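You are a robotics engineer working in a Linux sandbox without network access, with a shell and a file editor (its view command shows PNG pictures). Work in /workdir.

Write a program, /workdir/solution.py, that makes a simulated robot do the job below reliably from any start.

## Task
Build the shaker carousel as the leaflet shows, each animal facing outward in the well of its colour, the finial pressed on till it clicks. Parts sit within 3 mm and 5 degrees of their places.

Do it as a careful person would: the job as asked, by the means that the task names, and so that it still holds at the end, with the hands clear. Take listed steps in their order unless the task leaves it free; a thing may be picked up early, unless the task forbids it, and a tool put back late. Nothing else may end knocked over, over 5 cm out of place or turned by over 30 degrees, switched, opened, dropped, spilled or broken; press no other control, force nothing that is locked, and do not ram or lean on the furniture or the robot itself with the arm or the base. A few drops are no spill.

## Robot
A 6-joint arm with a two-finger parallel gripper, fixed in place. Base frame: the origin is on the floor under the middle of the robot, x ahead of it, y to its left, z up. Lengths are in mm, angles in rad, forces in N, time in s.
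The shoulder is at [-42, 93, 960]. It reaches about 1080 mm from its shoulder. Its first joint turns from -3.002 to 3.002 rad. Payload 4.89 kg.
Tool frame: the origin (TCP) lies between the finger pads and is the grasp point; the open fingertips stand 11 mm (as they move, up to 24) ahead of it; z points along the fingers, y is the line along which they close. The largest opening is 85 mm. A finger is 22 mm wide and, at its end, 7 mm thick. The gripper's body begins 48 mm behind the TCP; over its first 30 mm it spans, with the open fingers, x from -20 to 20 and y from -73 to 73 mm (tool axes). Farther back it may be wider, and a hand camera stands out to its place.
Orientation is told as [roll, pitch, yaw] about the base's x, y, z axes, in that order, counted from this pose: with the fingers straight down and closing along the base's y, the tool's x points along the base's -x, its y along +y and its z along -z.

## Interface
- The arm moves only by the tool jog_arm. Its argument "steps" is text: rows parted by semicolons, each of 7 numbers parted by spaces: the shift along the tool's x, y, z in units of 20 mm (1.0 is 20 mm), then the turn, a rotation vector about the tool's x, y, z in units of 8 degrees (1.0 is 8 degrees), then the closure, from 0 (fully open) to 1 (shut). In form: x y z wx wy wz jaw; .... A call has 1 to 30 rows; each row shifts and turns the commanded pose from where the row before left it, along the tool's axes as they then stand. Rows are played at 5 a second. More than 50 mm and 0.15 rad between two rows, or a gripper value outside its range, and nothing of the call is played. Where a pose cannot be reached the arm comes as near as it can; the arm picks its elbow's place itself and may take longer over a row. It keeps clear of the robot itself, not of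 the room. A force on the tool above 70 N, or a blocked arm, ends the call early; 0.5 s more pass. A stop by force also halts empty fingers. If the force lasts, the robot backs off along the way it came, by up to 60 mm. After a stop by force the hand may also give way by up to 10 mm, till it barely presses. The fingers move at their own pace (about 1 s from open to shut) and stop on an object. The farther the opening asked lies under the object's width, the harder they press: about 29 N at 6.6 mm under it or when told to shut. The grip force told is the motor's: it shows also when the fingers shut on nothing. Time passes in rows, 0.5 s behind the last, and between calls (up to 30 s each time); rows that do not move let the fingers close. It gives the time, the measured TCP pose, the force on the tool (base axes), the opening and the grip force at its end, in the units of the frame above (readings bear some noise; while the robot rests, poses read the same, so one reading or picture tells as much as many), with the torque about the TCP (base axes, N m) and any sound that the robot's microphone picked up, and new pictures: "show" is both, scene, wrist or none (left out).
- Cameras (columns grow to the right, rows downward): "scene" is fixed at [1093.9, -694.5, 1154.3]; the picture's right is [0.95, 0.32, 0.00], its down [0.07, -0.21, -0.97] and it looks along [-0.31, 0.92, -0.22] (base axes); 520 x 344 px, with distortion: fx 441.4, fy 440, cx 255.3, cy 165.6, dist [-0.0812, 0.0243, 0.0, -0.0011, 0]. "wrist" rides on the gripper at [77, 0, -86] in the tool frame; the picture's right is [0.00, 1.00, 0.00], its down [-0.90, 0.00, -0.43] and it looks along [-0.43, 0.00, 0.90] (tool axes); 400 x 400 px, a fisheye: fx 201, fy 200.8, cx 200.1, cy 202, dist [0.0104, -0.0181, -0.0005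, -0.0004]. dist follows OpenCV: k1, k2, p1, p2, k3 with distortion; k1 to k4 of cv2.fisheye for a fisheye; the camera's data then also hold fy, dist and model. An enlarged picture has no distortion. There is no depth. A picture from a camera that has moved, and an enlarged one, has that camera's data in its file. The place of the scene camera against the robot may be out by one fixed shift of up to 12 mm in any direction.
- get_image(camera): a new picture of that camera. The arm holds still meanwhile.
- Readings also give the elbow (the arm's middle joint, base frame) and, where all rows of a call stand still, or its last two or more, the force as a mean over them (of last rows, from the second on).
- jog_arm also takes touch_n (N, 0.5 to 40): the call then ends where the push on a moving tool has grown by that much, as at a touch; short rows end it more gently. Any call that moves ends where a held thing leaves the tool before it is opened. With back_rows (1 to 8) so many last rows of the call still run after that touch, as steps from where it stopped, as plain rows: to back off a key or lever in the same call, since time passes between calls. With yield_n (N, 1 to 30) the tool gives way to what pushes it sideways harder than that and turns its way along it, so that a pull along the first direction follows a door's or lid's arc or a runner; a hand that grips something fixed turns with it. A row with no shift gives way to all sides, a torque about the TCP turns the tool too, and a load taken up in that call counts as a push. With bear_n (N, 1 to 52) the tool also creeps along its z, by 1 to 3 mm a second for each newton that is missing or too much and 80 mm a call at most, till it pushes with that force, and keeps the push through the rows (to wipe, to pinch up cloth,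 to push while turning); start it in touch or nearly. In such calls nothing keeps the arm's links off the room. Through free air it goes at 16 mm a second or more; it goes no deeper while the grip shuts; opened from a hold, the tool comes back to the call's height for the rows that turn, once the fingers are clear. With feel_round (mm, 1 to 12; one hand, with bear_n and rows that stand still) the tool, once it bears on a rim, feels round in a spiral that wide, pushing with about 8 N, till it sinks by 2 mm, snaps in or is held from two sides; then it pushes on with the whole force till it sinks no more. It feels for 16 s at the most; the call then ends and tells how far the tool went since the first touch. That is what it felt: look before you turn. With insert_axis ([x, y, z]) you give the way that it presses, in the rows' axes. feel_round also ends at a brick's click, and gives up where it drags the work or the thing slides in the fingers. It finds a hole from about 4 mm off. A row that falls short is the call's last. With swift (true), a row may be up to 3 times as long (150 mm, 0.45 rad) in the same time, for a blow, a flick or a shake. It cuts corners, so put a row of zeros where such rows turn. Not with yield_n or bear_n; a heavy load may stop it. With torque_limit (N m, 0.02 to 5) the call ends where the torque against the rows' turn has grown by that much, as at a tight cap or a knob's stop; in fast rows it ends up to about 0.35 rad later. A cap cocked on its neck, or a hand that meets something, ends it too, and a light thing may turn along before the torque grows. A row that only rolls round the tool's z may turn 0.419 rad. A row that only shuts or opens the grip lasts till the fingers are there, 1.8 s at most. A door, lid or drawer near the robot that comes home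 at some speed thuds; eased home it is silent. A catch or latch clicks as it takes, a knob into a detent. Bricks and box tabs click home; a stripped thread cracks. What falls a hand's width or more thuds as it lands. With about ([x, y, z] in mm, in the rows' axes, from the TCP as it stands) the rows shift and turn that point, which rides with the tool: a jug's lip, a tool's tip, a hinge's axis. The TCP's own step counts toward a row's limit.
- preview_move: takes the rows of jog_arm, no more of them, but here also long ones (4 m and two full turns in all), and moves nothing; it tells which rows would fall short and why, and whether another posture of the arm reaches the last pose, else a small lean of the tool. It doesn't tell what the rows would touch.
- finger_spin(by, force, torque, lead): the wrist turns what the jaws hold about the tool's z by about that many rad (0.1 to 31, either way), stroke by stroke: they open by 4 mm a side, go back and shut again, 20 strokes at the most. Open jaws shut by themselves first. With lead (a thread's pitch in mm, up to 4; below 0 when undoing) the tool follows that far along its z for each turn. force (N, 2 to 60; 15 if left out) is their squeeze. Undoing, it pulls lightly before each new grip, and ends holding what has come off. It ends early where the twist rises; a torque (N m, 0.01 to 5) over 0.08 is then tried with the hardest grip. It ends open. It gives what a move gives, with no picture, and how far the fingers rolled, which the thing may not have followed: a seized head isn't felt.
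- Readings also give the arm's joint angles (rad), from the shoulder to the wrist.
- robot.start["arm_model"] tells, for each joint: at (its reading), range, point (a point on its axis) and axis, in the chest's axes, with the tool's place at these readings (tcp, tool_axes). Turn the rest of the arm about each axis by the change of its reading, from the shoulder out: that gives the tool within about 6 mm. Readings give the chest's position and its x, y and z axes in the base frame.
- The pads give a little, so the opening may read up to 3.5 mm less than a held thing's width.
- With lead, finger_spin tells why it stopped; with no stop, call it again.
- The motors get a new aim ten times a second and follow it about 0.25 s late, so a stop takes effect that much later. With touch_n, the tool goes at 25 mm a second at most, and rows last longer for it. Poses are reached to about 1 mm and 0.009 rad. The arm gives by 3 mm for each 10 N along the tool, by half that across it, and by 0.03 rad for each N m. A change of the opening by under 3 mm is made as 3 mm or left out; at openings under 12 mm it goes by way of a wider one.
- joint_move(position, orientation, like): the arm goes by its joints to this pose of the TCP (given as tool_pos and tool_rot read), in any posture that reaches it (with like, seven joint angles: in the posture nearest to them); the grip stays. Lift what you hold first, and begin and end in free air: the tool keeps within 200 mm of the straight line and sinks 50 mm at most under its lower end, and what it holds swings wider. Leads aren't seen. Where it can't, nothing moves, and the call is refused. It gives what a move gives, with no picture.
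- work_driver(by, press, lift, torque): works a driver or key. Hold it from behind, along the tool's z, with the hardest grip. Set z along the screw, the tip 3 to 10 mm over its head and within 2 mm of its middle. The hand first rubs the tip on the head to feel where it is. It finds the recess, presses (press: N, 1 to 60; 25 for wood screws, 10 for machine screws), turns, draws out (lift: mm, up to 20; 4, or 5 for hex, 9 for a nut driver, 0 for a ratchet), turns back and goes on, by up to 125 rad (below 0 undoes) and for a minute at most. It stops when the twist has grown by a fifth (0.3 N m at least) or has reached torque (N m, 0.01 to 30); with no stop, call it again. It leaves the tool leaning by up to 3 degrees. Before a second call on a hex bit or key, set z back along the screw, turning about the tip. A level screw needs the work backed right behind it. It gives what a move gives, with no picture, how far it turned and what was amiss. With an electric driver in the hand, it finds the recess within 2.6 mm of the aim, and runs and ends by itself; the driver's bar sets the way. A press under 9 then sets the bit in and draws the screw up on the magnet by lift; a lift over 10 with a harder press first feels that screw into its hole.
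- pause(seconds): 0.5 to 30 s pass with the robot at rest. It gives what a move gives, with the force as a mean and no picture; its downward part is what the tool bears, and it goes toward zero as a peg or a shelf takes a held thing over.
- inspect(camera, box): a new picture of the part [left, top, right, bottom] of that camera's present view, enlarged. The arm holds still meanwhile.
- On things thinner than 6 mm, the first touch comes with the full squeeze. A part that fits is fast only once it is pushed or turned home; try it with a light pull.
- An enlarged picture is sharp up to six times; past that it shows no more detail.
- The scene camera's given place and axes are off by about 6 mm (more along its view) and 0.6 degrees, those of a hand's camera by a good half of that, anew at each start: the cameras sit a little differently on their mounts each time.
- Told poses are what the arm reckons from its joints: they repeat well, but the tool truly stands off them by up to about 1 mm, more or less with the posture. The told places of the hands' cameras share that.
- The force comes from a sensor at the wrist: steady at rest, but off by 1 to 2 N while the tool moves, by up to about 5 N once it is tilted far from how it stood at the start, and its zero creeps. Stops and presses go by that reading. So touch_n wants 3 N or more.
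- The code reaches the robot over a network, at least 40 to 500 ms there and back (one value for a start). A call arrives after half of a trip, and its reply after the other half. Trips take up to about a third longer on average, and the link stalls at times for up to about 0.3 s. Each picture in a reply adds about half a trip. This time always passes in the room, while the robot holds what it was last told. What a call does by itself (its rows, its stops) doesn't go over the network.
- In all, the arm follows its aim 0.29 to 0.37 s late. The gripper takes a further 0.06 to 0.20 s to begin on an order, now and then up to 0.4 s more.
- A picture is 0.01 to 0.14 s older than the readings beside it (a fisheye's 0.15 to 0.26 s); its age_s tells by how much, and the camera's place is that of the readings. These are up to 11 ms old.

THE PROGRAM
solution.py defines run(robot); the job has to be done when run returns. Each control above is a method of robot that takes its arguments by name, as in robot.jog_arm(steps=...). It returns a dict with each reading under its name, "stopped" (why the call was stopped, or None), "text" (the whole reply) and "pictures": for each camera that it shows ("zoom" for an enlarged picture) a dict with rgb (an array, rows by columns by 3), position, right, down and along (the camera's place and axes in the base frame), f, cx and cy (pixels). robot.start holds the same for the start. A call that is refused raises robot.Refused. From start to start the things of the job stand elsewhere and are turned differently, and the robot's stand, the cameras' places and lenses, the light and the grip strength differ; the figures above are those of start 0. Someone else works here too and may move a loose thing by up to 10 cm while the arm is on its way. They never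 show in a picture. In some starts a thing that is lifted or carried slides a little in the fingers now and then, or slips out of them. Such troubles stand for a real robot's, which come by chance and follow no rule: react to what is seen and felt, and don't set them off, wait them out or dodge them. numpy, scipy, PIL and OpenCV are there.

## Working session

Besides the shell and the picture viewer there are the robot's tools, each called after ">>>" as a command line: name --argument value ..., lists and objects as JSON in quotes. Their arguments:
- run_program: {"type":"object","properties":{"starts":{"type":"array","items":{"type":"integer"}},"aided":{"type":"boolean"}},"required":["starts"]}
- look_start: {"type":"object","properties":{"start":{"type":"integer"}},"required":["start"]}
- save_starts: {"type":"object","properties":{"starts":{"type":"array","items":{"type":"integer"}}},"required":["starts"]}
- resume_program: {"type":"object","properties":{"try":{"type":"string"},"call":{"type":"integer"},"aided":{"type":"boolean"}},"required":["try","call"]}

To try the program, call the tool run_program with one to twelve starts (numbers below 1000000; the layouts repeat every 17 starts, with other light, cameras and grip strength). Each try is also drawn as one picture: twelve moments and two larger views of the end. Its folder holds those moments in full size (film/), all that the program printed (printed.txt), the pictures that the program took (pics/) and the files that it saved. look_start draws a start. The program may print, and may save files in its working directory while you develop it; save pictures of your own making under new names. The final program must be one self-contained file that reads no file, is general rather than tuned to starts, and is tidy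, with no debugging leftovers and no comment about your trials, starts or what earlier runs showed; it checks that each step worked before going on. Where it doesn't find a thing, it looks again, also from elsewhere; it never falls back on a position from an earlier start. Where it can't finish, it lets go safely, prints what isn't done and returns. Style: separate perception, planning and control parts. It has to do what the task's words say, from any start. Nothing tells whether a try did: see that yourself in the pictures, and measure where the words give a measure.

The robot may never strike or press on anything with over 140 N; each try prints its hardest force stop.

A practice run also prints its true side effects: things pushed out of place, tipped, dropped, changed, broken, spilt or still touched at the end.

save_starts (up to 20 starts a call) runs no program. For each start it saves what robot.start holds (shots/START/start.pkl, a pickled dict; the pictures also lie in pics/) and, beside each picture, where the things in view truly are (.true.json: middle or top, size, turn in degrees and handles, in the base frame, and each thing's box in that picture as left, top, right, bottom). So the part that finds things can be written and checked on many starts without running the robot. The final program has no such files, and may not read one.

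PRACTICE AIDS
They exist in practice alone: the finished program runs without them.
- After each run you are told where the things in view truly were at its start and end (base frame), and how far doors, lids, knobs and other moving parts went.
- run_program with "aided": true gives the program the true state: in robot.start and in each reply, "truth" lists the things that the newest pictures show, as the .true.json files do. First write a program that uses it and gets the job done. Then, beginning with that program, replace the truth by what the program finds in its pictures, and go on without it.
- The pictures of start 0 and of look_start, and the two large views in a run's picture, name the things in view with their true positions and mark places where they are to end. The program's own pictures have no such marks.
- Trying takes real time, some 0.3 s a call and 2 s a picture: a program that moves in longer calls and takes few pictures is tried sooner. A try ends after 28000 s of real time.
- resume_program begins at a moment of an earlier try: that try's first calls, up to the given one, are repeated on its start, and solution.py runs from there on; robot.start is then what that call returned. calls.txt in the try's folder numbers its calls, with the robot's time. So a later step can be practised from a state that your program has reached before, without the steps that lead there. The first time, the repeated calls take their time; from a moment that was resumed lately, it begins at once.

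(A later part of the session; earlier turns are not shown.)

```bash
cd /workdir/dev; cat p4_planning.py
```

```text
# ======================================================================================================
# Planning
# ======================================================================================================

@dataclass
class Load:
    part: Part
    pose: np.ndarray                    # in the tool frame
    opening: int                        # of the fingers when they let it go
    support: float = 0.5                # how well its outline fitted when it was last measured


@dataclass
class Transfer:
    grasp: np.ndarray                   # the tool's pose in the part's frame
    opening: int                        # of the fingers on the way in and out


@dataclass
class Target:
    """Where a part may be stood: poses, each with a cost."""
    goals: list
    base: Part = None                   # what it will stand on, if not the table
    steepest: float = 1.6               # how far the hand may lean then


def grasp_on(part, pose, direction, lean, table):
    """The tool's pose in a part's frame that lays the pads on its grip, or None where the table is in the way."""
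    low, high, width = part.grip
    sine, tip = abs(np.sin(lean)), fingertip(width)
    aside, back = np.clip(15 * lean, -5, 5), 10 * sine
    axes = tool_axes(direction, lean)
    height = low + back * np.cos(lean) + (PAD_WIDTH / 2 - abs(aside)) * sine
    grasp = frame(height * UP - axes @ [aside, 0, tip - back], axes)
    corners = apply(pose @ grasp, [[side * PAD_WIDTH / 2, 0, tip] for side in (1, -1)])
    grasp = shifted(grasp, max(table + 2 - corners[:, 2].min(), 0) * pose[2, :3])
    return grasp if apply(inverse(grasp), (high - 1) * UP)[2] < tip - 4 else None


class Planner:
    """Finds viewpoints, grasps and routes on which hand, arm and load keep clear of everything known."""

    FAR = 30.0                          # clearances beyond this are not told apart
    CRUISE = 125.0                      # over the table: above any loose part, even one that has been moved
    LEANS = np.array([0, 0.17, 0.35, 0.52, 0.7, 0.87, 1.0, 1.13, 1.3, 1.57])

    def __init__(self, linkage, bench):
        self.linkage, self.bench = linkage, bench

    def clearances(self, tool, opening, points, load=None):
        """How far the robot and its load stay from the points, and how far from the table."""
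        joints = self.linkage.solve(tool)[2]
        bodies = [hand(opening), CAMERA]
        lowest = min(apply(tool, body.skin)[:, 2].min() for body in bodies)
        if load:
            lowest = min(lowest, apply(tool @ load.pose, load.part.shape.skin[::3])[:, 2].min())
        arm_lowest = joints[:, 2].min() - self.linkage.THICKNESS
        gap, tall = self.FAR, points[points[:, 2] > arm_lowest - self.FAR]
        for start, end in zip(joints, joints[1:]):
            share = np.clip((tall - start) @ (end - start) / norm(end - start) ** 2, 0, 1)
            gap = (norm(tall - start - share[:, None] * (end - start)) - self.linkage.THICKNESS).min(initial=gap)
        local = apply(inverse(tool), points[points[:, 2] > lowest - self.FAR])
        near = local[(np.abs(local[:, 1]) < 90 + self.FAR) & (np.abs(local[:, 0] - 20) < 80 + self.FAR)]
        for box in (box for body in bodies for box in body.solids):
            gap = box.distance(near).min(initial=gap)
        if load:
            local, shape = apply(inverse(load.pose), local), load.part.shape
            beyond = np.maximum(norm(local[:, :2]) - shape.radius, np.abs(local[:, 2] - shape.middle[2]) - shape.middle[2])
            gap = beyond.min(initial=gap)
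        return gap, min(lowest, arm_lowest) - self.bench.height

    def is_free(self, tool, opening, points, load=None):
        """Whether the robot may travel through this pose."""
        if not self.linkage.reaches(tool):
            return False
        gap, height = self.clearances(tool, opening, points, load)
        return gap > 18 and height > self.CRUISE

    def aloft(self, pose, height):
        """The pose raised to a height, and drawn in as far as the arm's reach needs."""
        pose = raised(pose, max(height - pose[2, 3], 0))
        inward = -heading(self.linkage.bearing(pose[:3, 3]))
        choices = (shifted(pose, step * inward) for step in range(0, 200, 8))
        return next(filter(self.linkage.reaches, choices), pose)

    def route(self, start, goal, opening, load=None):
        """Legs from start to goal: up, across as low as is safe, and down. None if there is no way."""
        points = self.bench.obstacles()
        lower = min(start[2, 3], goal[2, 3])
        for height in np.arange(lower, self.bench.height + 520, 20):
            path = self.linkage.sweep(self.aloft(start, height), self.aloft(goal, height))
            path = [self.aloft(pose, 0) for pose in path]
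            if all(self.is_free(pose, opening, points, load) for pose in path[1:]):
                return [path[:1], path[1:], [goal]]
        return None

    def viewpoint(self, part, margin, tool, mount, opening, load=None, unlike=None):
        """A tool pose near the present one for a slanting, open view of a part, from another side than unlike."""
        shape, pose, screens = part.shape, self.bench.poses[part], self.bench.screens(part)
        middle, points = apply(pose, shape.middle), self.bench.obstacles()
        bearing, roll = self.linkage.bearing(middle), self.linkage.solve(tool)[0][3]
        candidates = []
        for yaw, lean, slant, farther in product(np.linspace(-2.8, 2.8, 13), (0, 0.25, 0.5, 0.75),
                                                 (0.4, -0.2, -0.4) if load else (0.4,), (0, 50, 110, 180)):
            axes = tool_axes(bearing + yaw, lean)
            ray = axes @ [-np.sin(slant), 0, np.cos(slant)]
            eye = middle - (190 + 0.7 * (shape.reach + margin) + farther) * ray
            cost = 0.1 * abs(yaw + roll) + 2 * abs(lean + slant - 0.68) + farther / 150
            if unlike is not None:
                cost += 3 * max(ray @ unit(middle - unlike) - 0.7, 0) / 0.3
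            candidates.append((cost, frame(eye - axes @ mount[:3, 3], axes), eye))
        best, best_cost = None, np.inf
        for cost, candidate, eye in sorted(candidates, key=lambda entry: entry[0]):
            if cost >= best_cost:
                break
            if self.is_free(candidate, opening, points, load):
                outline = apply(pose, shape.outline(apply(inverse(pose), eye))[0])[::2]
                blinds = [(hand(opening), candidate)] + ([(load.part.shape, candidate @ load.pose)] if load else [])
                beside = unit(outline - eye) @ (candidate @ mount)[:3, 2] < np.cos(0.95)
                cost += 8 * np.mean(beside | hidden(outline, eye, blinds + screens))
                if cost < best_cost:
                    best, best_cost = candidate, cost
        return best

    def crowding(self, tool, opening, firm, others, rise):
        """The cost of going straight down to a tool pose: infinite where the hand would touch something."""
        if not (self.linkage.reaches(tool) and self.linkage.reaches(raised(tool, rise))):
            return np.inf
        if min(self.clearances(tool, opening, firm)) < 1.0:
            return np.inf
        gap = min(self.clearances(raised(tool, step), opening, others)[0] for step in (0, 20, 45))
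        return np.inf if gap < 3 else max(12 - gap, 0) ** 2 / 25

    def grasps(self, part):
        """Grasps of a part as it lies now, with their costs, the best first."""
        pose, found = self.bench.poses[part], []
        for direction, lean in product(np.arange(48) * np.pi / 24, np.union1d(self.LEANS, -self.LEANS)):
            axes = pose[:3, :3] @ tool_axes(direction, lean)
            slant = np.arccos(np.clip(-axes[2, 2], -1, 1))
            if abs(axes[2, 1]) < 0.07 + (tilt_of(pose) if is_upright(pose) else 0) and slant < 1.6:
                grasp = grasp_on(part, pose, direction, lean, self.bench.height)
                if grasp is not None and self.linkage.reaches(pose @ grasp):
                    cost = 2 * abs(lean) + 2 * slant + 0.1 * abs(self.linkage.solve(pose @ grasp)[0][3])
                    if part.is_animal:
                        cost += 4 * abs(np.sin(direction)) + 0.3 * (1 + np.cos(direction))
                    found.append((cost, grasp))
        return sorted(found, key=lambda entry: entry[0])

    def surroundings(self, part, base):
        """Points that the hand may come very close to, and points that it keeps clear of."""
        firm = [other for other in self.bench.poses if other is base or other.is_disc and other is not part]
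        return self.bench.points(firm), self.bench.obstacles(part, *firm)

    def best_goal(self, part, transfer, target, roll, limit=np.inf):
        """The best of a target's goals for a grasp and the wrist's present roll, with its cost, if below the limit."""
        options, best = [], None
        for cost, goal in target.goals:
            posture, possible, _ = self.linkage.solve(goal @ transfer.grasp)
            if possible and abs(posture[3]) < 2.9:
                options.append((cost + 0.1 * abs(posture[3] - roll), goal))
        around = self.surroundings(part, target.base) if options else None
        for cost, goal in sorted(options, key=lambda entry: entry[0]):
            if cost >= limit:
                break
            cost += self.crowding(goal @ transfer.grasp, transfer.opening, *around, part.lead_in + 30)
            if cost < limit:
                best, limit = goal, cost
        return best, limit

    def transfer(self, part, target):
        """The best way to take a part so that it can be stood at the target, or None."""
        pose, best, best_cost = self.bench.poses[part], None, np.inf
        around = self.surroundings(None, part)
        for cost, grasp in self.grasps(part):
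            if cost >= best_cost:
                break
            if -grasp[2, 2] < np.cos(target.steepest):
                continue
            extra, opening = min((self.crowding(pose @ grasp, opening, *around, 60) + extra, opening)
                                 for opening, extra in ((round(part.grip[2] + 16), 0), (round(part.grip[2] + 9), 1)))
            if cost + extra < best_cost:
                transfer, roll = Transfer(grasp, opening), self.linkage.solve(pose @ grasp)[0][3]
                goal, rest = self.best_goal(part, transfer, target, roll, best_cost - cost - extra)
                if goal is not None:
                    best, best_cost = transfer, cost + extra + rest
        return best

    def seat_of(self, part):
        turns = 1 if part.is_animal or part is SMALL_TRAY else 8 if part is CANOPY else 16
        goals = [(0, pose) for pose in spun(self.bench.seat(part), *np.arange(turns) * 2 * np.pi / turns)]
        return Target(goals, part.carrier, 0.55 if part.is_animal else 1.6 if part is FINIAL else 1.05)

    def parking_for(self, part, near):
        """Free places on the table, well within reach and away from the carousel, close to a point."""
        bench, chart = self.bench, self.bench.chart
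        inland = ndimage.distance_transform_edt(chart.table) * chart.CELL > part.shape.radius + 30
        places = chart.places[::10, ::10][inland[::10, ::10]]
        room = np.minimum(cKDTree(bench.obstacles(part)[:, :2]).query(places[:, :2])[0],
                          norm((places - bench.poses[FOOT][:3, 3])[:, :2]) - LARGE_TRAY.shape.radius) - part.shape.radius
        radii = self.linkage.radius(places)
        costs = norm((places - near)[:, :2]) / 200 + np.maximum(70 - room, 0) / 15
        good = np.flatnonzero((room > 18) & (radii > 480) & (radii < 880))
        return Target([(costs[index], standing(places[index], yaw))
                       for index in good[np.argsort(costs[good])][:60:3] for yaw in np.arange(12) * np.pi / 6])

    def in_the_way(self, part):
        """The loose parts that stand where a part has to come down to its seat."""
        def intrudes(other):
            points = apply(inverse(self.bench.seat(part)), self.bench.points([other]))
            return np.any((norm(points[:, :2]) < part.shape.radius + 7) & (points[:, 2] > -7))

        return [other for other in self.bench.loose() if other is not part and intrudes(other)]

    def neighbours(self, part):
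        """The small loose parts round a part, the nearest first."""
        distances = {other: norm(self.bench.poses[other][:3, 3] - self.bench.poses[part][:3, 3])
                     for other in self.bench.loose() if other is not part and not other.is_disc}
        return sorted((other for other in distances if distances[other] < 200), key=distances.get)
```

```bash
cd /workdir/dev; cat p3_perception.py p3b_survey.py
```

```text
# ======================================================================================================
# Perception: fitting shapes to pictures
# ======================================================================================================

def camera_pose(picture):
    axes = np.column_stack([picture["right"], picture["down"], picture["along"]])
    return frame(picture["position"], Rotation.from_matrix(axes).as_matrix())


def hidden(points, eye, screens):
    """Which points lie behind one of the screens, each a shape with its pose."""
    result = np.zeros(len(points), bool)
    rays = unit(points - eye)
    for shape, pose in screens:
        middle = apply(pose, shape.middle) - eye
        near = ~result & (norm(np.cross(rays, middle)) < shape.reach)
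        if near.any():
            local = inverse(pose)
            result[near] = shape.hides(apply(local, points[near]), apply(local, eye))
    return result


class Mount:
    """The pose of the hand's camera in the tool frame: as told, and as calibrated."""

    def __init__(self, told):
        self.told = self.pose = told


class View:
    """An undistorted picture from the hand's camera."""

    DIRECTIONS = 8

    def __init__(self, picture, tool, mount, opening):
        self.rgb, self.tool, self.mount, self.opening = picture["rgb"], tool, mount, opening
        self.focal, self.centre = picture["f"], np.array([picture["cx"], picture["cy"]])
        self.size = np.array(self.rgb.shape[1::-1])
        self.image = cv2.GaussianBlur(np.sqrt(self.rgb.astype(np.float32) / 255), (0, 0), 0.8)

    @property
    def pose(self):
        return self.tool @ self.mount.pose

    @property
    def eye(self):
        return self.pose[:3, 3]

    def project(self, points):
        seen = apply(inverse(self.pose), points)
        return seen[..., :2] / np.maximum(seen[..., 2:], 1) * self.focal + self.centre

    def ray(self, pixels):
        plane = (pixels - self.centre) / self.focal
        return np.concatenate([plane, np.ones_like(plane[..., :1])], -1) @ self.pose[:3, :3].T

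    def at_height(self, pixels, height):
        rays = self.ray(pixels)
        return self.eye + rays * (height - self.eye[2]) / rays[..., 2:]

    def scale(self, point):
        """Pixels for each mm at a point."""
        return self.focal / max((point - self.eye) @ self.pose[:3, 2], 20)

    def shows(self, points, screens=()):
        pixels = self.project(points)
        inside = ((pixels > 3) & (pixels < self.size - 4)).all(1)
        return inside & ~hidden(points, self.eye, [(hand(self.opening), self.tool), *screens])

    def colours(self, points):
        x, y = np.clip(np.round(self.project(points)).astype(int), 0, self.size - 1).T
        return self.rgb[y, x].astype(float)

    def outline(self, shape, pose, screens=()):
        """The edges of a shape that this picture shows: points, their pixels and the normals there."""
        points, tangents = shape.outline(apply(inverse(pose), self.eye))
        points, tangents = apply(pose, points), tangents @ pose[:3, :3].T
        seen = self.shows(points, screens)
        pixels = self.project(points[seen])
        along = unit(self.project(points[seen] + 0.1 * tangents[seen]) - pixels)
        return points[seen], pixels, along[:, ::-1] * [1, -1]

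    @cached_property
    def edge_maps(self):
        """At half size, for each direction: how clearly an edge runs square to it."""
        small = self.image[::2, ::2]
        dx, dy = cv2.Sobel(small, -1, 1, 0) / 8, cv2.Sobel(small, -1, 0, 1) / 8
        maps = np.array([norm(dx * c + dy * s) for c, s in circle(2 * self.DIRECTIONS)[:self.DIRECTIONS]], np.float32)
        maps = (maps - np.roll(maps, self.DIRECTIONS // 2, 0)) / (maps.max(0) + 0.025)
        return np.array([cv2.GaussianBlur(edges, (0, 0), 0.9) for edges in maps])

    def slide(self, pixels, normals, reach):
        """The shift of an outline, of up to reach pixels, that lays it best on edges, and how well."""
        half = int(min(reach / 2, 70)) + 1
        maps = np.pad(self.edge_maps, ((0, 0), (half, half), (half, half)))
        directions = np.round(azimuth(normals.T) / np.pi * self.DIRECTIONS).astype(int) % self.DIRECTIONS
        votes = np.zeros((2 * half + 1, 2 * half + 1), np.float32)
        for (x, y), direction in zip(np.round(pixels / 2).astype(int), directions):
            votes += maps[direction, y:y + len(votes), x:x + len(votes)]
        y, x = np.unravel_index(votes.argmax(), votes.shape)
        return 2 * np.array([x - half, y - half]), votes.max() / (len(pixels) + 30)

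    def sample(self, pixels):
        return cv2.remap(self.image, pixels.astype(np.float32), None, cv2.INTER_LINEAR, borderMode=cv2.BORDER_REPLICATE)

    def support(self, pixels, normals):
        """How well an outline lies on edges that run its way: about 0.5 for a good fit."""
        crosswise, lengthwise = (norm(self.sample((pixels + way)[None]) - self.sample((pixels - way)[None]))
                                 for way in (normals, normals[:, ::-1] * [1, -1]))
        return float(np.sum((crosswise - lengthwise) / (np.hypot(crosswise, lengthwise) + 0.03)) / (len(pixels) + 10))

    def match(self, pixels, normals, reach):
        """For each point, how far along its normal the nearest clear edge lies, and how clear it is."""
        steps = np.arange(-reach - 1, reach + 1.01, 0.5)
        line = pixels[:, None] + steps[:, None] * normals[:, None]
        along = normals[:, None, ::-1] * [1, -1]
        profile = sum(self.sample(line + side * along) for side in (-1.5, 0, 1.5)) / 3
        slope = norm(profile[:, 2:] - profile[:, :-2])
        before, here, after, steps = slope[:, :-2], slope[:, 1:-1], slope[:, 2:], steps[2:-2]
        merit = np.minimum(here, 0.08) * (here >= before) * (here > after) * np.exp(-0.85 * (steps / reach) ** 2)
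        best = np.arange(len(pixels)), merit.argmax(1)
        bend = before[best] - 2 * here[best] + after[best] - 1e-9
        offsets = steps[best[1]] + 0.25 * np.clip((before[best] - after[best]) / bend, -2, 2)
        return offsets, np.clip((here[best] - 0.008) / 0.03, 0, 1) * (merit[best] > 0)


@dataclass
class Edges:
    """An outline matched to a picture. Gaps are in mm; moving a point along its pull closes its gap."""
    points: np.ndarray
    pulls: np.ndarray
    normals: np.ndarray
    gaps: np.ndarray
    weights: np.ndarray
    grain: float

    @classmethod
    def find(cls, view, shape, pose, screens, reach, offset):
        """Offset, in mm along the picture's axes, is where the outline is expected; reach is how far off it."""
        points, pixels, normals = view.outline(shape, pose, screens)
        if len(points) < 12:
            return None
        scale = view.scale(apply(pose, shape.middle))
        gaps, weights = view.match(pixels + offset * scale, normals, max(2.0, reach * scale))
        pulls = np.column_stack([((view.project(points + 0.1 * axis) - pixels) * normals).sum(1)
                                 for axis in np.eye(3)]) / 0.1 / scale
        return cls(points, pulls, normals, gaps / scale + normals @ offset, weights, max(0.25, 0.7 / scale))

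    def motion(self, pivot):
        """How the gaps close with a shift of the points and a turn about the pivot."""
        return np.hstack([self.pulls, np.cross(self.points - pivot, self.pulls)])


def solve_gaps(matches, motions, strayed, slack, reach, play):
    """Robust least squares. Each picture may also be off by about play mm, as the arm's readings are."""
    count = len(slack)
    stiffness = 1 / np.concatenate([slack, np.full(2 * len(matches), play)]) ** 2
    strayed = np.append(strayed, np.zeros(2 * len(matches)))
    step = np.zeros(len(stiffness))
    for tolerance in (3 * reach, reach / 2, reach / 3, reach / 3):
        normal, pull = np.diag(stiffness), -stiffness * strayed
        for index, (edges, motion) in enumerate(zip(matches, motions)):
            rows = np.hstack([motion, np.kron(np.eye(len(matches))[index], edges.normals)])
            misses = (edges.gaps - rows @ step) / max(tolerance, edges.grain)
            weights = edges.weights / (1 + misses ** 2) ** 2 / edges.grain ** 2 * 150 / (len(rows) + 150)
            normal, pull = normal + rows.T @ (rows * weights[:, None]), pull + rows.T @ (edges.gaps * weights)
        step = np.linalg.solve(normal, pull)
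    return step[:count], step[count:].reshape(-1, 2)


@dataclass
class Fit:
    pose: np.ndarray
    support: float                      # how well the outline lies on edges, in the worst picture


def best_of(fits):
    return max(fits, key=lambda fit: fit.support)


STANDS = np.array([20, 20, 0.3, 1e-4, 1e-4, 0.5])
IN_HAND = np.array([3, 3, 1, 0.1, 0.1, 0.15])
ON_CAROUSEL = np.array([10, 10, 0.5, 0.004, 0.004, 0.3])


def refine(shape, pose, views, screens=(), slack=STANDS, reaches=(2.0, 1.5, 1.0, 0.8, 0.6, 0.6)):
    """Moves a shape till its outline lies on the pictures' edges. Slack: how freely, in mm and rad."""
    strayed, offsets = np.zeros(6), np.zeros((len(views), 2))
    for reach in reaches:
        matches = [Edges.find(view, shape, pose, screens, reach, offset) for view, offset in zip(views, offsets)]
        if any(edges is None for edges in matches):
            return Fit(pose, 0.0)
        motions = [edges.motion(pose[:3, 3]) for edges in matches]
        step, offsets = solve_gaps(matches, motions, strayed, slack, reach, 0.3 if len(views) > 1 else 0.01)
        pose = shifted(turned_about(pose, pose[:3, 3], step[3:]), step[:3])
        strayed += step
    supports = []
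    for view, offset in zip(views, offsets):
        _, pixels, normals = view.outline(shape, pose, screens)
        supports.append(view.support(pixels + offset * view.scale(pose[:3, 3]), normals) if len(pixels) else 0.0)
    return Fit(pose, min(supports))


def search(shape, guesses, view, screens=(), reach=12.0, slack=STANDS, tries=4):
    """The best fit in one picture from several guesses, each of which may lie up to reach mm aside."""
    ranked = []
    for pose in guesses:
        _, pixels, normals = view.outline(shape, pose, screens)
        middle = apply(pose, shape.middle)
        shift, score = view.slide(pixels, normals, reach * view.scale(middle))
        ranked.append((score, shifted(pose, view.at_height(view.project(middle) + shift, middle[2]) - middle)))
    ranked.sort(key=lambda entry: -entry[0])
    return best_of(refine(shape, pose, [view], screens, slack) for _, pose in ranked[:tries])


def track(shape, likely, others, view, screens, slack):
    """The fit of a thing that probably has one of the likely poses, but may be off them or near one of the others."""
    near = best_of(refine(shape, pose, [view], screens, slack, (1.0, 1.0, 0.8, 0.6, 0.6)) for pose in likely)
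    loose = [refine(shape, pose, [view], screens, slack, (4, 3, 2, 1.5, 1, 0.8, 0.6, 0.6)) for pose in likely]
    far = best_of([*loose, search(shape, [*likely, *others], view, screens, 5, slack, 2 + len(others) // 8)])
    return far if far.support > near.support + 0.02 else near


def spun(pose, *angles):
    return [pose @ standing((0, 0, 0), angle) for angle in angles]


def adjust_mount(mount, views, foot):
    """Fits the camera's mount and the foot's place together. Returns the foot's pose."""
    slack = np.array([30, 30, 3, 4, 4, 4, 0.008, 0.008, 0.008])
    strayed = np.zeros(9)
    for reach in (None, None, 2.5, 2.0, 1.5, 1.0, 1.0, 0.8):
        if reach is None:
            scales = [view.scale(foot[:3, 3]) for view in views]
            offsets = [view.slide(*view.outline(FOOT.shape, foot)[1:], 25 * scale)[0] / scale
                       for view, scale in zip(views, scales)]
        matches = [Edges.find(view, FOOT.shape, foot, (), reach or 2.5, offset) for view, offset in zip(views, offsets)]
        motions = [np.hstack([edges.pulls, -edges.motion(view.eye) @ np.kron(np.eye(2), view.pose[:3, :3])])
                   for view, edges in zip(views, matches)]
        step, offsets = solve_gaps(matches, motions, strayed, slack, reach or 6.0, 0.3)
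        foot, mount.pose = shifted(foot, step[:3]), mount.pose @ frame(step[3:6], turn(step[6:]))
        strayed += step
    return foot


def calibrate(mount, views, foot):
    """Corrects the camera's mount from views of the foot from all round. Returns the foot's fit."""
    results = []
    for depth in (0, -5, 5):
        mount.pose = mount.told @ level(depth)
        results.append((refine(FOOT.shape, adjust_mount(mount, views, foot), views, reaches=(0.8, 0.8)), mount.pose))
    fit, mount.pose = max(results, key=lambda result: result[0].support)
    return fit


# ======================================================================================================
# Perception: a chart of the table
# ======================================================================================================

def hue(rgb):
    """Blue against red, and green against both, on a log scale: the same in light and shade."""
    red, green, blue = np.moveaxis(np.log(np.asarray(rgb, np.float32) + 4), -1, 0)
    return np.stack([blue - red, green - (red + blue) / 2], -1)


def commonest_hue(view, centre, radius):
    """The hue that most of a round patch of the table has."""
    patch = centre + np.vstack([r * circle(int(r)) for r in np.arange(20, radius, 8)]) @ np.eye(3)[:2]
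    hues = hue(view.colours(patch[view.shows(patch)]))
    scaled = hues / Sight.HUE_RANGE
    best = scaled[cKDTree(scaled).query_ball_point(scaled, 0.4, return_length=True).argmax()]
    return np.median(hues[norm(scaled - best) < 1], 0)


class Sight:
    """A wide view with its pixels sorted: bare table, something else, or hidden by a known thing."""

    HUE_RANGE = np.array([0.11, 0.045])

    def __init__(self, view, table_hue, height, screens):
        self.view = view
        rgb = cv2.GaussianBlur(view.rgb.astype(np.float32), (0, 0), 1.0)
        grey = rgb.mean(2)
        even = np.hypot(*np.gradient(np.log(grey + 4))) < 0.035
        alike = even & (norm((hue(rgb) - table_hue) / self.HUE_RANGE) < 1)
        bare = alike & (grey > 0.45 * np.median(grey[alike] if alike.any() else grey))
        for _ in range(2):
            share = cv2.GaussianBlur(bare.astype(np.float32), (0, 0), 20) + 1e-3
            self.light = (cv2.GaussianBlur(rgb * bare[..., None], (0, 0), 20) + 1e-3 * rgb[bare].mean(0)
                          if bare.any() else rgb + 1) / share[..., None]
            bare = alike & (grey > 0.66 * self.light.mean(2))
        labels, _ = ndimage.label(ndimage.binary_opening(bare, np.ones((2, 2))))
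        bare = (labels > 0) & (np.bincount(labels.ravel())[labels] > 120)
        coarse = np.stack(np.meshgrid(*(np.arange(1.5, size, 4) for size in view.size)), -1)
        blind = hidden(view.at_height(coarse, height).reshape(-1, 3), view.eye,
                       [(hand(view.opening), view.tool), *screens]).reshape(coarse.shape[:2])
        blind = np.kron(ndimage.binary_dilation(blind, iterations=2), np.ones((4, 4), bool))
        self.labels = np.dstack([bare & ~blind, ~bare & ~blind]).astype(np.uint8)
        self.tints = rgb / self.light

    def at(self, points):
        """Whether bare table is seen at these points, whether something else is, and its colour."""
        pixels = np.round(self.view.project(points)).astype(int)
        inside = ((pixels >= 0) & (pixels < self.view.size)).all(-1)
        x, y = np.moveaxis(np.clip(pixels, 0, self.view.size - 1), -1, 0)
        return self.labels[y, x, 0] * inside, self.labels[y, x, 1] * inside, self.tints[y, x]


@dataclass
class Blob:
    position: np.ndarray
    radius: float
    height: float
    colour: np.ndarray


class Chart:
    """What several sights show of the table's top: its extent, and where something stands on it."""

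    CELL = 2.0

    def __init__(self, sights, height):
        self.sights, self.height = sights, height
        eyes = np.array([sight.view.eye[:2] for sight in sights])
        low, high = eyes.min(0) - 480, eyes.max(0) + 480
        x, y = np.meshgrid(*(np.arange(a, b, self.CELL) for a, b in zip(low, high)))
        self.places = np.dstack([x, y, np.full_like(x, height)])
        bare, other = self.count(self.places)
        labels, _ = ndimage.label(ndimage.binary_opening(bare > 0, iterations=3))
        top = np.argwhere(labels == np.bincount(labels.ravel())[1:].argmax() + 1)[:, ::-1].astype(np.int32)
        self.table = cv2.fillConvexPoly(np.zeros(x.shape, np.uint8), cv2.convexHull(top), 1) > 0
        self.taken = ndimage.binary_opening(self.table & (bare == 0) & (other > 0), iterations=2)
        self.bare = self.table & (bare > 0)

    def count(self, points):
        """In how many sights these points lie before bare table, and in how many before something else."""
        return np.sum([sight.at(points)[:2] for sight in self.sights], 0)

    def within(self, centre, radius):
        return norm(self.places[..., :2] - centre[:2]) < radius

    def tops(self, places, limit):
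        """How high something can be at these places, given where the table shows behind it."""
        levels = np.arange(4, limit, 4)
        filled = self.count(places[:, None] + levels[:, None] * UP)[0] == 0
        return 2 + 4 * np.cumprod(filled, 1).sum(1)

    def peaks(self, mask, smallest):
        """Places and radii of circles that fill the mask, the largest first."""
        depth = ndimage.distance_transform_edt(mask) * self.CELL
        smooth, found = ndimage.gaussian_filter(depth, 1.5), []
        while depth.max() > smallest:
            cell = np.unravel_index(smooth.argmax(), smooth.shape)
            if depth[cell] > smallest:
                found.append((self.places[cell], depth[cell]))
            spent = self.within(self.places[cell], depth[cell] + 14)
            depth[spent] = smooth[spent] = 0
        return found

    def blob(self, position, radius):
        height = self.tops(position[None], 130)[0]
        ring = 0.4 * min(radius, 20) * circle(8) @ np.eye(3)[:2]
        points = position + np.vstack([ring + UP * share * min(height, 70) for share in (0.25, 0.45, 0.65)])
        colours = np.vstack([tints[other > 0] for _, other, tints in (sight.at(points) for sight in self.sights)])
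        return Blob(position, radius, height, np.median(colours, 0) if len(colours) else np.ones(3))
```

```bash
cd /workdir/dev; cat p3c_bench.py p5_control.py
```

```text
# ======================================================================================================
# Perception: which part is where
# ======================================================================================================

def colour_gap(colour, paint):
    """How unlike a colour is to a paint, both as shares of the table's colour; up to about 2 is alike."""
    seen, known = hue(150 * np.array([colour, paint]))
    shade = np.log(np.mean(colour) / np.mean(paint)) / 0.2
    return np.hypot(norm((seen - known) / ([0.08, 0.035] + 0.12 * np.abs(known))), shade)


def lying_poses(part, position, rolls, headings):
    """Poses of a part that lies on its side with its middle over a position."""
    shape, poses = part.shape, []
    centre = shape.skin.mean(0)
    for roll in np.arange(rolls) * 2 * np.pi / rolls:
        choices = [turn([0, np.pi / 2 + pitch, 0]) @ turn(roll * UP) for pitch in np.linspace(-0.5, 0.5, 41)]
        axes = min(choices, key=lambda axes: ((centre - shape.skin) @ axes[2]).max())
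        origin = -axes @ shape.middle * [1, 1, 0] - UP * (shape.skin @ axes[2]).min()
        poses += [standing(position, yaw) @ frame(origin, axes) for yaw in np.arange(headings) * 2 * np.pi / headings]
    return poses


def standing_poses(part, position):
    count = {0: 1, 1: 24}.get(part.folds, 8)
    return [standing(position, 2 * np.pi / max(part.folds, 1) * index / count) for index in range(count)]


def is_upright(pose):
    return tilt_of(pose) < 0.3


def resting_slack(pose):
    """How a thing on the table may differ from a guess of its pose."""
    return STANDS if is_upright(pose) else np.array([10, 10, 1.5, 0.2, 0.2, 0.4])


USUAL_TABLE_HEIGHT = 740.0              # a first guess; the foot shows the true height


class Bench:
    """What is known of the table and of the things on it."""

    def __init__(self, height):
        self.height, self.hue, self.chart = height, None, None
        self.poses = {}                 # of every part that has been found, and is not in the hand
        self.views = {}                 # the close look on which a loose part's pose rests
        self.built = []
        self.strangers = np.zeros((0, 3))

    def screens(self, *but):
        return [(part.shape, pose) for part, pose in self.poses.items() if part not in but]

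    def points(self, parts):
        return np.vstack([np.zeros((0, 3))] + [apply(self.poses[part], part.shape.skin) for part in parts])

    def obstacles(self, *but):
        return np.vstack([self.strangers, self.points(part for part in self.poses if part not in but)])

    def forget(self, part):
        self.poses.pop(part, None)
        self.views.pop(part, None)

    def loose(self):
        return [part for part in self.poses if part not in self.built]

    def missing(self):
        return [part for part in STEPS if part not in self.poses]

    def gone(self):
        """The loose parts in whose places the chart shows bare table."""
        def is_gone(part):
            middle = apply(self.poses[part], part.shape.middle)
            radius = norm(part.shape.skin[0]) - 4 if is_upright(self.poses[part]) else 6
            return self.chart.bare[self.chart.within(middle, radius)].mean() > 0.15

        return list(filter(is_gone, self.loose()))

    def riders(self, part):
        """The built parts that rest on a part, directly or not."""
        return [rider for other in self.built if other.carrier is part for rider in [other, *self.riders(other)]]

    def stances(self, part):
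        """How a part of the stack may stand: level or, as the small tray may under a one-sided load, tipped."""
        upright = standing(self.poses[FOOT][:3, 3] + part.storey * UP, yaw_of(self.poses[part]))
        load = sum((rider.seat[:3, 3] for rider in self.built if rider.carrier is part), np.zeros(3))
        axis = np.cross(UP, upright[:3, :3] @ load)
        if part is SMALL_TRAY and norm(axis) > 30:
            return [upright, turned_about(upright, apply(upright, -17 * UP), 0.06 * unit(axis))]
        return [upright]

    def update(self, part, pose):
        """A part of the stack has been measured anew: its axis is the carousel's, and what it bears goes with it."""
        if tilt_of(pose) < 0.03:
            shift = (pose[:3, 3] - self.poses[FOOT][:3, 3]) * [1, 1, 0]
            self.poses.update({other: shifted(self.poses[other], shift) for other in self.built})
        motion = pose @ inverse(self.poses[part])
        for other in [part, *self.riders(part)]:
            self.poses[other] = motion @ self.poses[other]

    def seat(self, part):
        """Where a part belongs. Both trays and the canopy are turned alike, as on the leaflet."""
        pose = self.poses[part.carrier] @ part.seat
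        if part in (SMALL_TRAY, CANOPY):
            pose = pose @ standing((0, 0, 0), yaw_of(self.poses[LARGE_TRAY]) - yaw_of(pose))
        return pose

    def draw_chart(self, views):
        carousel = [(part.shape, self.poses[part]) for part in self.built if len(self.built) > 1]
        self.chart = Chart([Sight(view, self.hue, self.height, carousel) for view in views], self.height)

    def hue_gap(self, view, points, paint):
        """How unlike the hue at these points is to a paint's."""
        known = hue(150 * np.array(paint))
        return norm((np.median(hue(view.colours(points)), 0) - self.hue - known) / ([0.14, 0.06] + 0.3 * np.abs(known)))

    def wears_its_colour(self, part, pose, view):
        """Whether the part's own colour is seen where it is thought to be."""
        points = apply(pose, part.shape.skin)
        points = points[view.shows(points, [(part.shape, raised(pose, -0.5)), *self.screens(part)])]
        return len(points) > 10 and (part.is_disc or self.hue_gap(view, points, part.colour) < 2.5)

    def turn_by_colour(self, part, pose, view):
        """Of the turns in which a disc's edges look the same, the one that its colours show."""
        def mismatch(turned):
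            places = apply(turned, [place for place, _ in part.spots])
            seen = view.shows(places, self.screens(part, *self.riders(part)))
            gaps = [min(self.hue_gap(view, place + 3 * circle(6) @ np.eye(3)[:2], paint), 5)
                    for place, (_, paint) in zip(places, part.spots)]
            return np.sum(seen * gaps)

        return min((pose @ standing((0, 0, 0), 2 * np.pi * index / part.folds) for index in range(part.folds)),
                   key=mismatch) if part.spots else pose

    def find_disc(self, part, slack=STANDS):
        """The pose of a disc that best fits a round patch of the chart, or None."""
        fits = []
        for place, radius in self.chart.peaks(self.unexplained(6), 50):
            if abs(radius - part.shape.radius) < 30:
                rim = place + part.shape.radius * circle(24) @ np.eye(3)[:2]
                view = max((sight.view for sight in self.chart.sights),
                           key=lambda view: view.shows(rim).sum() - norm(view.eye - place) / 100)
                fit = search(part.shape, standing_poses(part, place), view, reach=30, slack=slack, tries=3)
                if fit.support > 0.3:
                    fit.pose[2, 3] = self.height
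                    fits.append(Fit(self.turn_by_colour(part, fit.pose, view), fit.support))
        return best_of(fits).pose if fits else None

    def unexplained(self, margin):
        """The taken cells of the chart that no known part accounts for."""
        cells = self.chart.taken.copy()
        if self.poses:
            cells[cells] = cKDTree(self.points(self.poses)[:, :2]).query(self.chart.places[cells][:, :2])[0] > margin
        return cells

    def find_small_parts(self, parts, refuted):
        """Shares the small blobs of the chart out among parts; refuted lists (part, place) that proved wrong."""
        cells = self.unexplained(6)
        cells &= ~ndimage.binary_dilation(ndimage.binary_opening(cells, iterations=22), iterations=8)
        blobs = [self.chart.blob(*peak) for peak in self.chart.peaks(cells, 7)]
        costs = np.zeros((len(parts), len(blobs)))
        for (row, column), _ in np.ndenumerate(costs):
            part, blob = parts[row], blobs[column]
            size = np.hypot((blob.radius - 3 - norm(part.shape.skin[0])) / 4, (blob.height - 18 - part.shape.height) / 20)
            wrong = any(other is part and norm(place - blob.position) < 20 for other, place in refuted)
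            costs[row, column] = min(colour_gap(blob.colour, part.colour) + min(size, 2.5) + 20 * wrong, 9)
        return {parts[row]: blobs[column].position for row, column in zip(*linear_sum_assignment(costs))
                if costs[row, column] < 9}

    def mark_strangers(self):
        """Whatever else stands on the table becomes an obstacle, as tall as it may be."""
        cells = ndimage.binary_opening(self.unexplained(16), iterations=5)
        places = self.chart.places[::4, ::4][cells[::4, ::4]]
        tops = self.chart.tops(places, 280)
        self.strangers = np.vstack([places[tops >= z] + z * UP for z in range(0, 280, 10)])

    def shows_intruder(self, view, place):
        """Whether a picture shows something on the table, close to a place, that is not on record."""
        cells = self.chart.within(place, 95) & ndimage.binary_erosion(self.chart.table, iterations=8)
        places = self.chart.places[cells]
        unknown = Sight(view, self.hue, self.height, self.screens()).at(places)[1] > 0
        if len(self.strangers):
            unknown &= cKDTree(unit(self.strangers - view.eye)).query(unit(places - view.eye))[0] > 0.06
        cells[cells] = unknown
        return ndimage.binary_erosion(cells, iterations=6).any()

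    def identify(self, part, place, view):
        """The pose of a loose part near a place, standing or lying, from a close look; or None."""
        screens = self.screens(part)
        fit = search(part.shape, standing_poses(part, place), view, screens, reach=18)
        if not part.is_disc and (fit.support < 0.42 or part is FINIAL):
            guesses = lying_poses(part, place, 10 if part.is_animal else 1, 20 if part.is_animal else 36)
            lying = search(part.shape, guesses, view, screens, 15 + part.shape.height / 4, resting_slack(guesses[0]), 10)
            fit = best_of([fit, lying])
        if fit.support > 0.32 and self.wears_its_colour(part, fit.pose, view):
            return self.turn_by_colour(part, fit.pose, view)
        return None


# ======================================================================================================
# Control
# ======================================================================================================

def pose_of(reading):
    return frame(reading["tool_pos"], Rotation.from_euler("xyz", reading["tool_rot"]).as_matrix() @ FINGERS_DOWN)


class Arm:
    """Moves the tool to poses of the base frame."""

    ROWS_PER_CALL = 30

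    def __init__(self, robot):
        self.robot, self.reading = robot, robot.start
        self.aim, self.closure = self.pose, 0.0

    @property
    def pose(self):
        return pose_of(self.reading)

    @property
    def opening(self):
        return self.reading["grip_width"]

    @property
    def is_holding(self):
        return self.closure == 1 and self.opening > 5

    def play(self, rows, **options):
        steps = "; ".join(" ".join(f"{value:.5f}" for value in (*row, self.closure)) for row in rows)
        self.reading = self.robot.jog_arm(steps=steps, **options)
        return not self.reading["stopped"]

    def follow(self, *legs, speed=200.0, rest=0, **options):
        """Goes along the legs, each a list of poses; tells whether it came to the end without being stopped."""
        path = [self.aim]
        for leg in legs:
            path += self.timed([path[-1], *leg], speed)[len(path) == 1:]
        path += [path[-1]] * rest
        for begin in range(0, len(path) - 1, self.ROWS_PER_CALL):
            piece = path[begin:begin + self.ROWS_PER_CALL + 1]
            steps = [inverse(a) @ b for a, b in zip(piece, piece[1:])]
            rows = [[*step[:3, 3] / 20, *np.degrees(turn_vector(step[:3, :3])) / 8] for step in steps]
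            if not self.play(rows, **options) or norm(self.pose[:3, 3] - piece[-1][:3, 3]) > 15:
                self.aim = self.aim_after_stop(piece)
                return False
            self.aim = piece[-1]
        return True

    def aim_after_stop(self, path):
        """After a touch the commanded pose stays on its path; after other stops it is the measured one."""
        if "row's line" not in (self.reading["stopped"] or ""):
            return self.pose
        place, choices = self.pose[:3, 3], []
        for first, last in zip(path, path[1:]):
            way = last[:3, 3] - first[:3, 3]
            choices.append(shifted(first, way * np.clip((place - first[:3, 3]) @ way / (way @ way + 1e-9), 0, 1)))
        return min(choices, key=lambda pose: norm(pose[:3, 3] - place))

    @staticmethod
    def timed(poses, speed):
        """The same path as one pose for each row."""
        turns = [turn_vector(a[:3, :3].T @ b[:3, :3]) for a, b in zip(poses, poses[1:])]
        shifts = np.diff([pose[:3, 3] for pose in poses], axis=0)
        rows = np.maximum(norm(shifts) / (speed / 5), norm(turns) / min(0.14, speed / 600)) + 1e-6
        ends, path = np.append(0, np.cumsum(rows)), []
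        for time in np.linspace(0, ends[-1], int(ends[-1]) + 2):
            leg = min(np.searchsorted(ends, time, "right"), len(rows)) - 1
            share = (time - ends[leg]) / rows[leg]
            path.append(frame(poses[leg][:3, 3] + share * shifts[leg], poses[leg][:3, :3] @ turn(share * turns[leg])))
        return path

    def feel_for_hole(self):
        """Bears straight down and feels round till what is held sinks in."""
        self.play(np.zeros((10, 6)), bear_n=8, feel_round=4, insert_axis=(-self.aim[2, :3]).tolist())
        self.aim = self.pose

    def set_opening(self, opening):
        self.closure = float(np.clip(1 - opening / FULL_OPENING, 0, 1))
        self.play(np.zeros((2, 6)))


class Eye:
    """Takes enlarged pictures with the hand's camera."""

    WIDE = [85, 50, 315, 240]

    def __init__(self, robot, arm):
        self.robot, self.arm = robot, arm
        self.fisheye = robot.start["pictures"]["wrist"]
        self.mount = Mount(inverse(arm.pose) @ camera_pose(self.fisheye))

    def picture(self, box):
        picture = self.robot.inspect(camera="wrist", box=[int(round(edge)) for edge in box])["pictures"]["zoom"]
        tool = frame(self.arm.pose[:3, 3], camera_pose(picture)[:3, :3] @ self.mount.told[:3, :3].T)
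        return View(picture, tool, self.mount, round(self.arm.opening))

    def wide(self):
        return self.picture(self.WIDE)

    def close_up(self, points, margin):
        """A picture of these points, with a margin round them."""
        seen = apply(inverse(self.arm.pose @ self.mount.pose), points)
        angle = np.minimum(np.arctan2(norm(seen[:, :2]), seen[:, 2]), 1.0)
        pixels = self.fisheye["f"] * angle[:, None] * unit(seen[:, :2]) + [self.fisheye["cx"], self.fisheye["cy"]]
        border = self.fisheye["f"] * margin / np.median(norm(seen))
        low, high = np.clip([pixels.min(0) - border, pixels.max(0) + border], [30, 5], [370, 275])
        middle, half = (low + high) / 2, np.clip((high - low) / 2, 20, 105)
        return self.picture([*np.maximum(middle - half, 0), *(middle + half)])


class Trouble(Exception):
    """A step has not gone as planned."""


class Unrecorded(Trouble):
    """Something is on the table that is not on record."""


class Pilot:
    """Takes the hand, and what it holds, along planned routes."""

    def __init__(self, arm, planner):
        self.arm, self.planner, self.load = arm, planner, None

    def travel(self, goal):
        legs = self.planner.route(self.arm.aim, goal, round(self.arm.opening), self.load)
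        if legs is None:
            raise Trouble("there is no free way")
        if not self.arm.follow(*legs, speed=130 if self.load else 200, rest=1):
            self.check_load()
            raise Unrecorded("the arm was stopped on its way")

    def check_load(self):
        if self.load and (not self.arm.is_holding or "left" in (self.arm.reading["stopped"] or "")):
            part, self.load = self.load.part, None
            raise Trouble(f"the {part.name} has slipped out of the fingers")

    def carried(self):
        """The load as a screen, if there is one."""
        return [(self.load.part.shape, self.arm.pose @ self.load.pose)] if self.load else []
```

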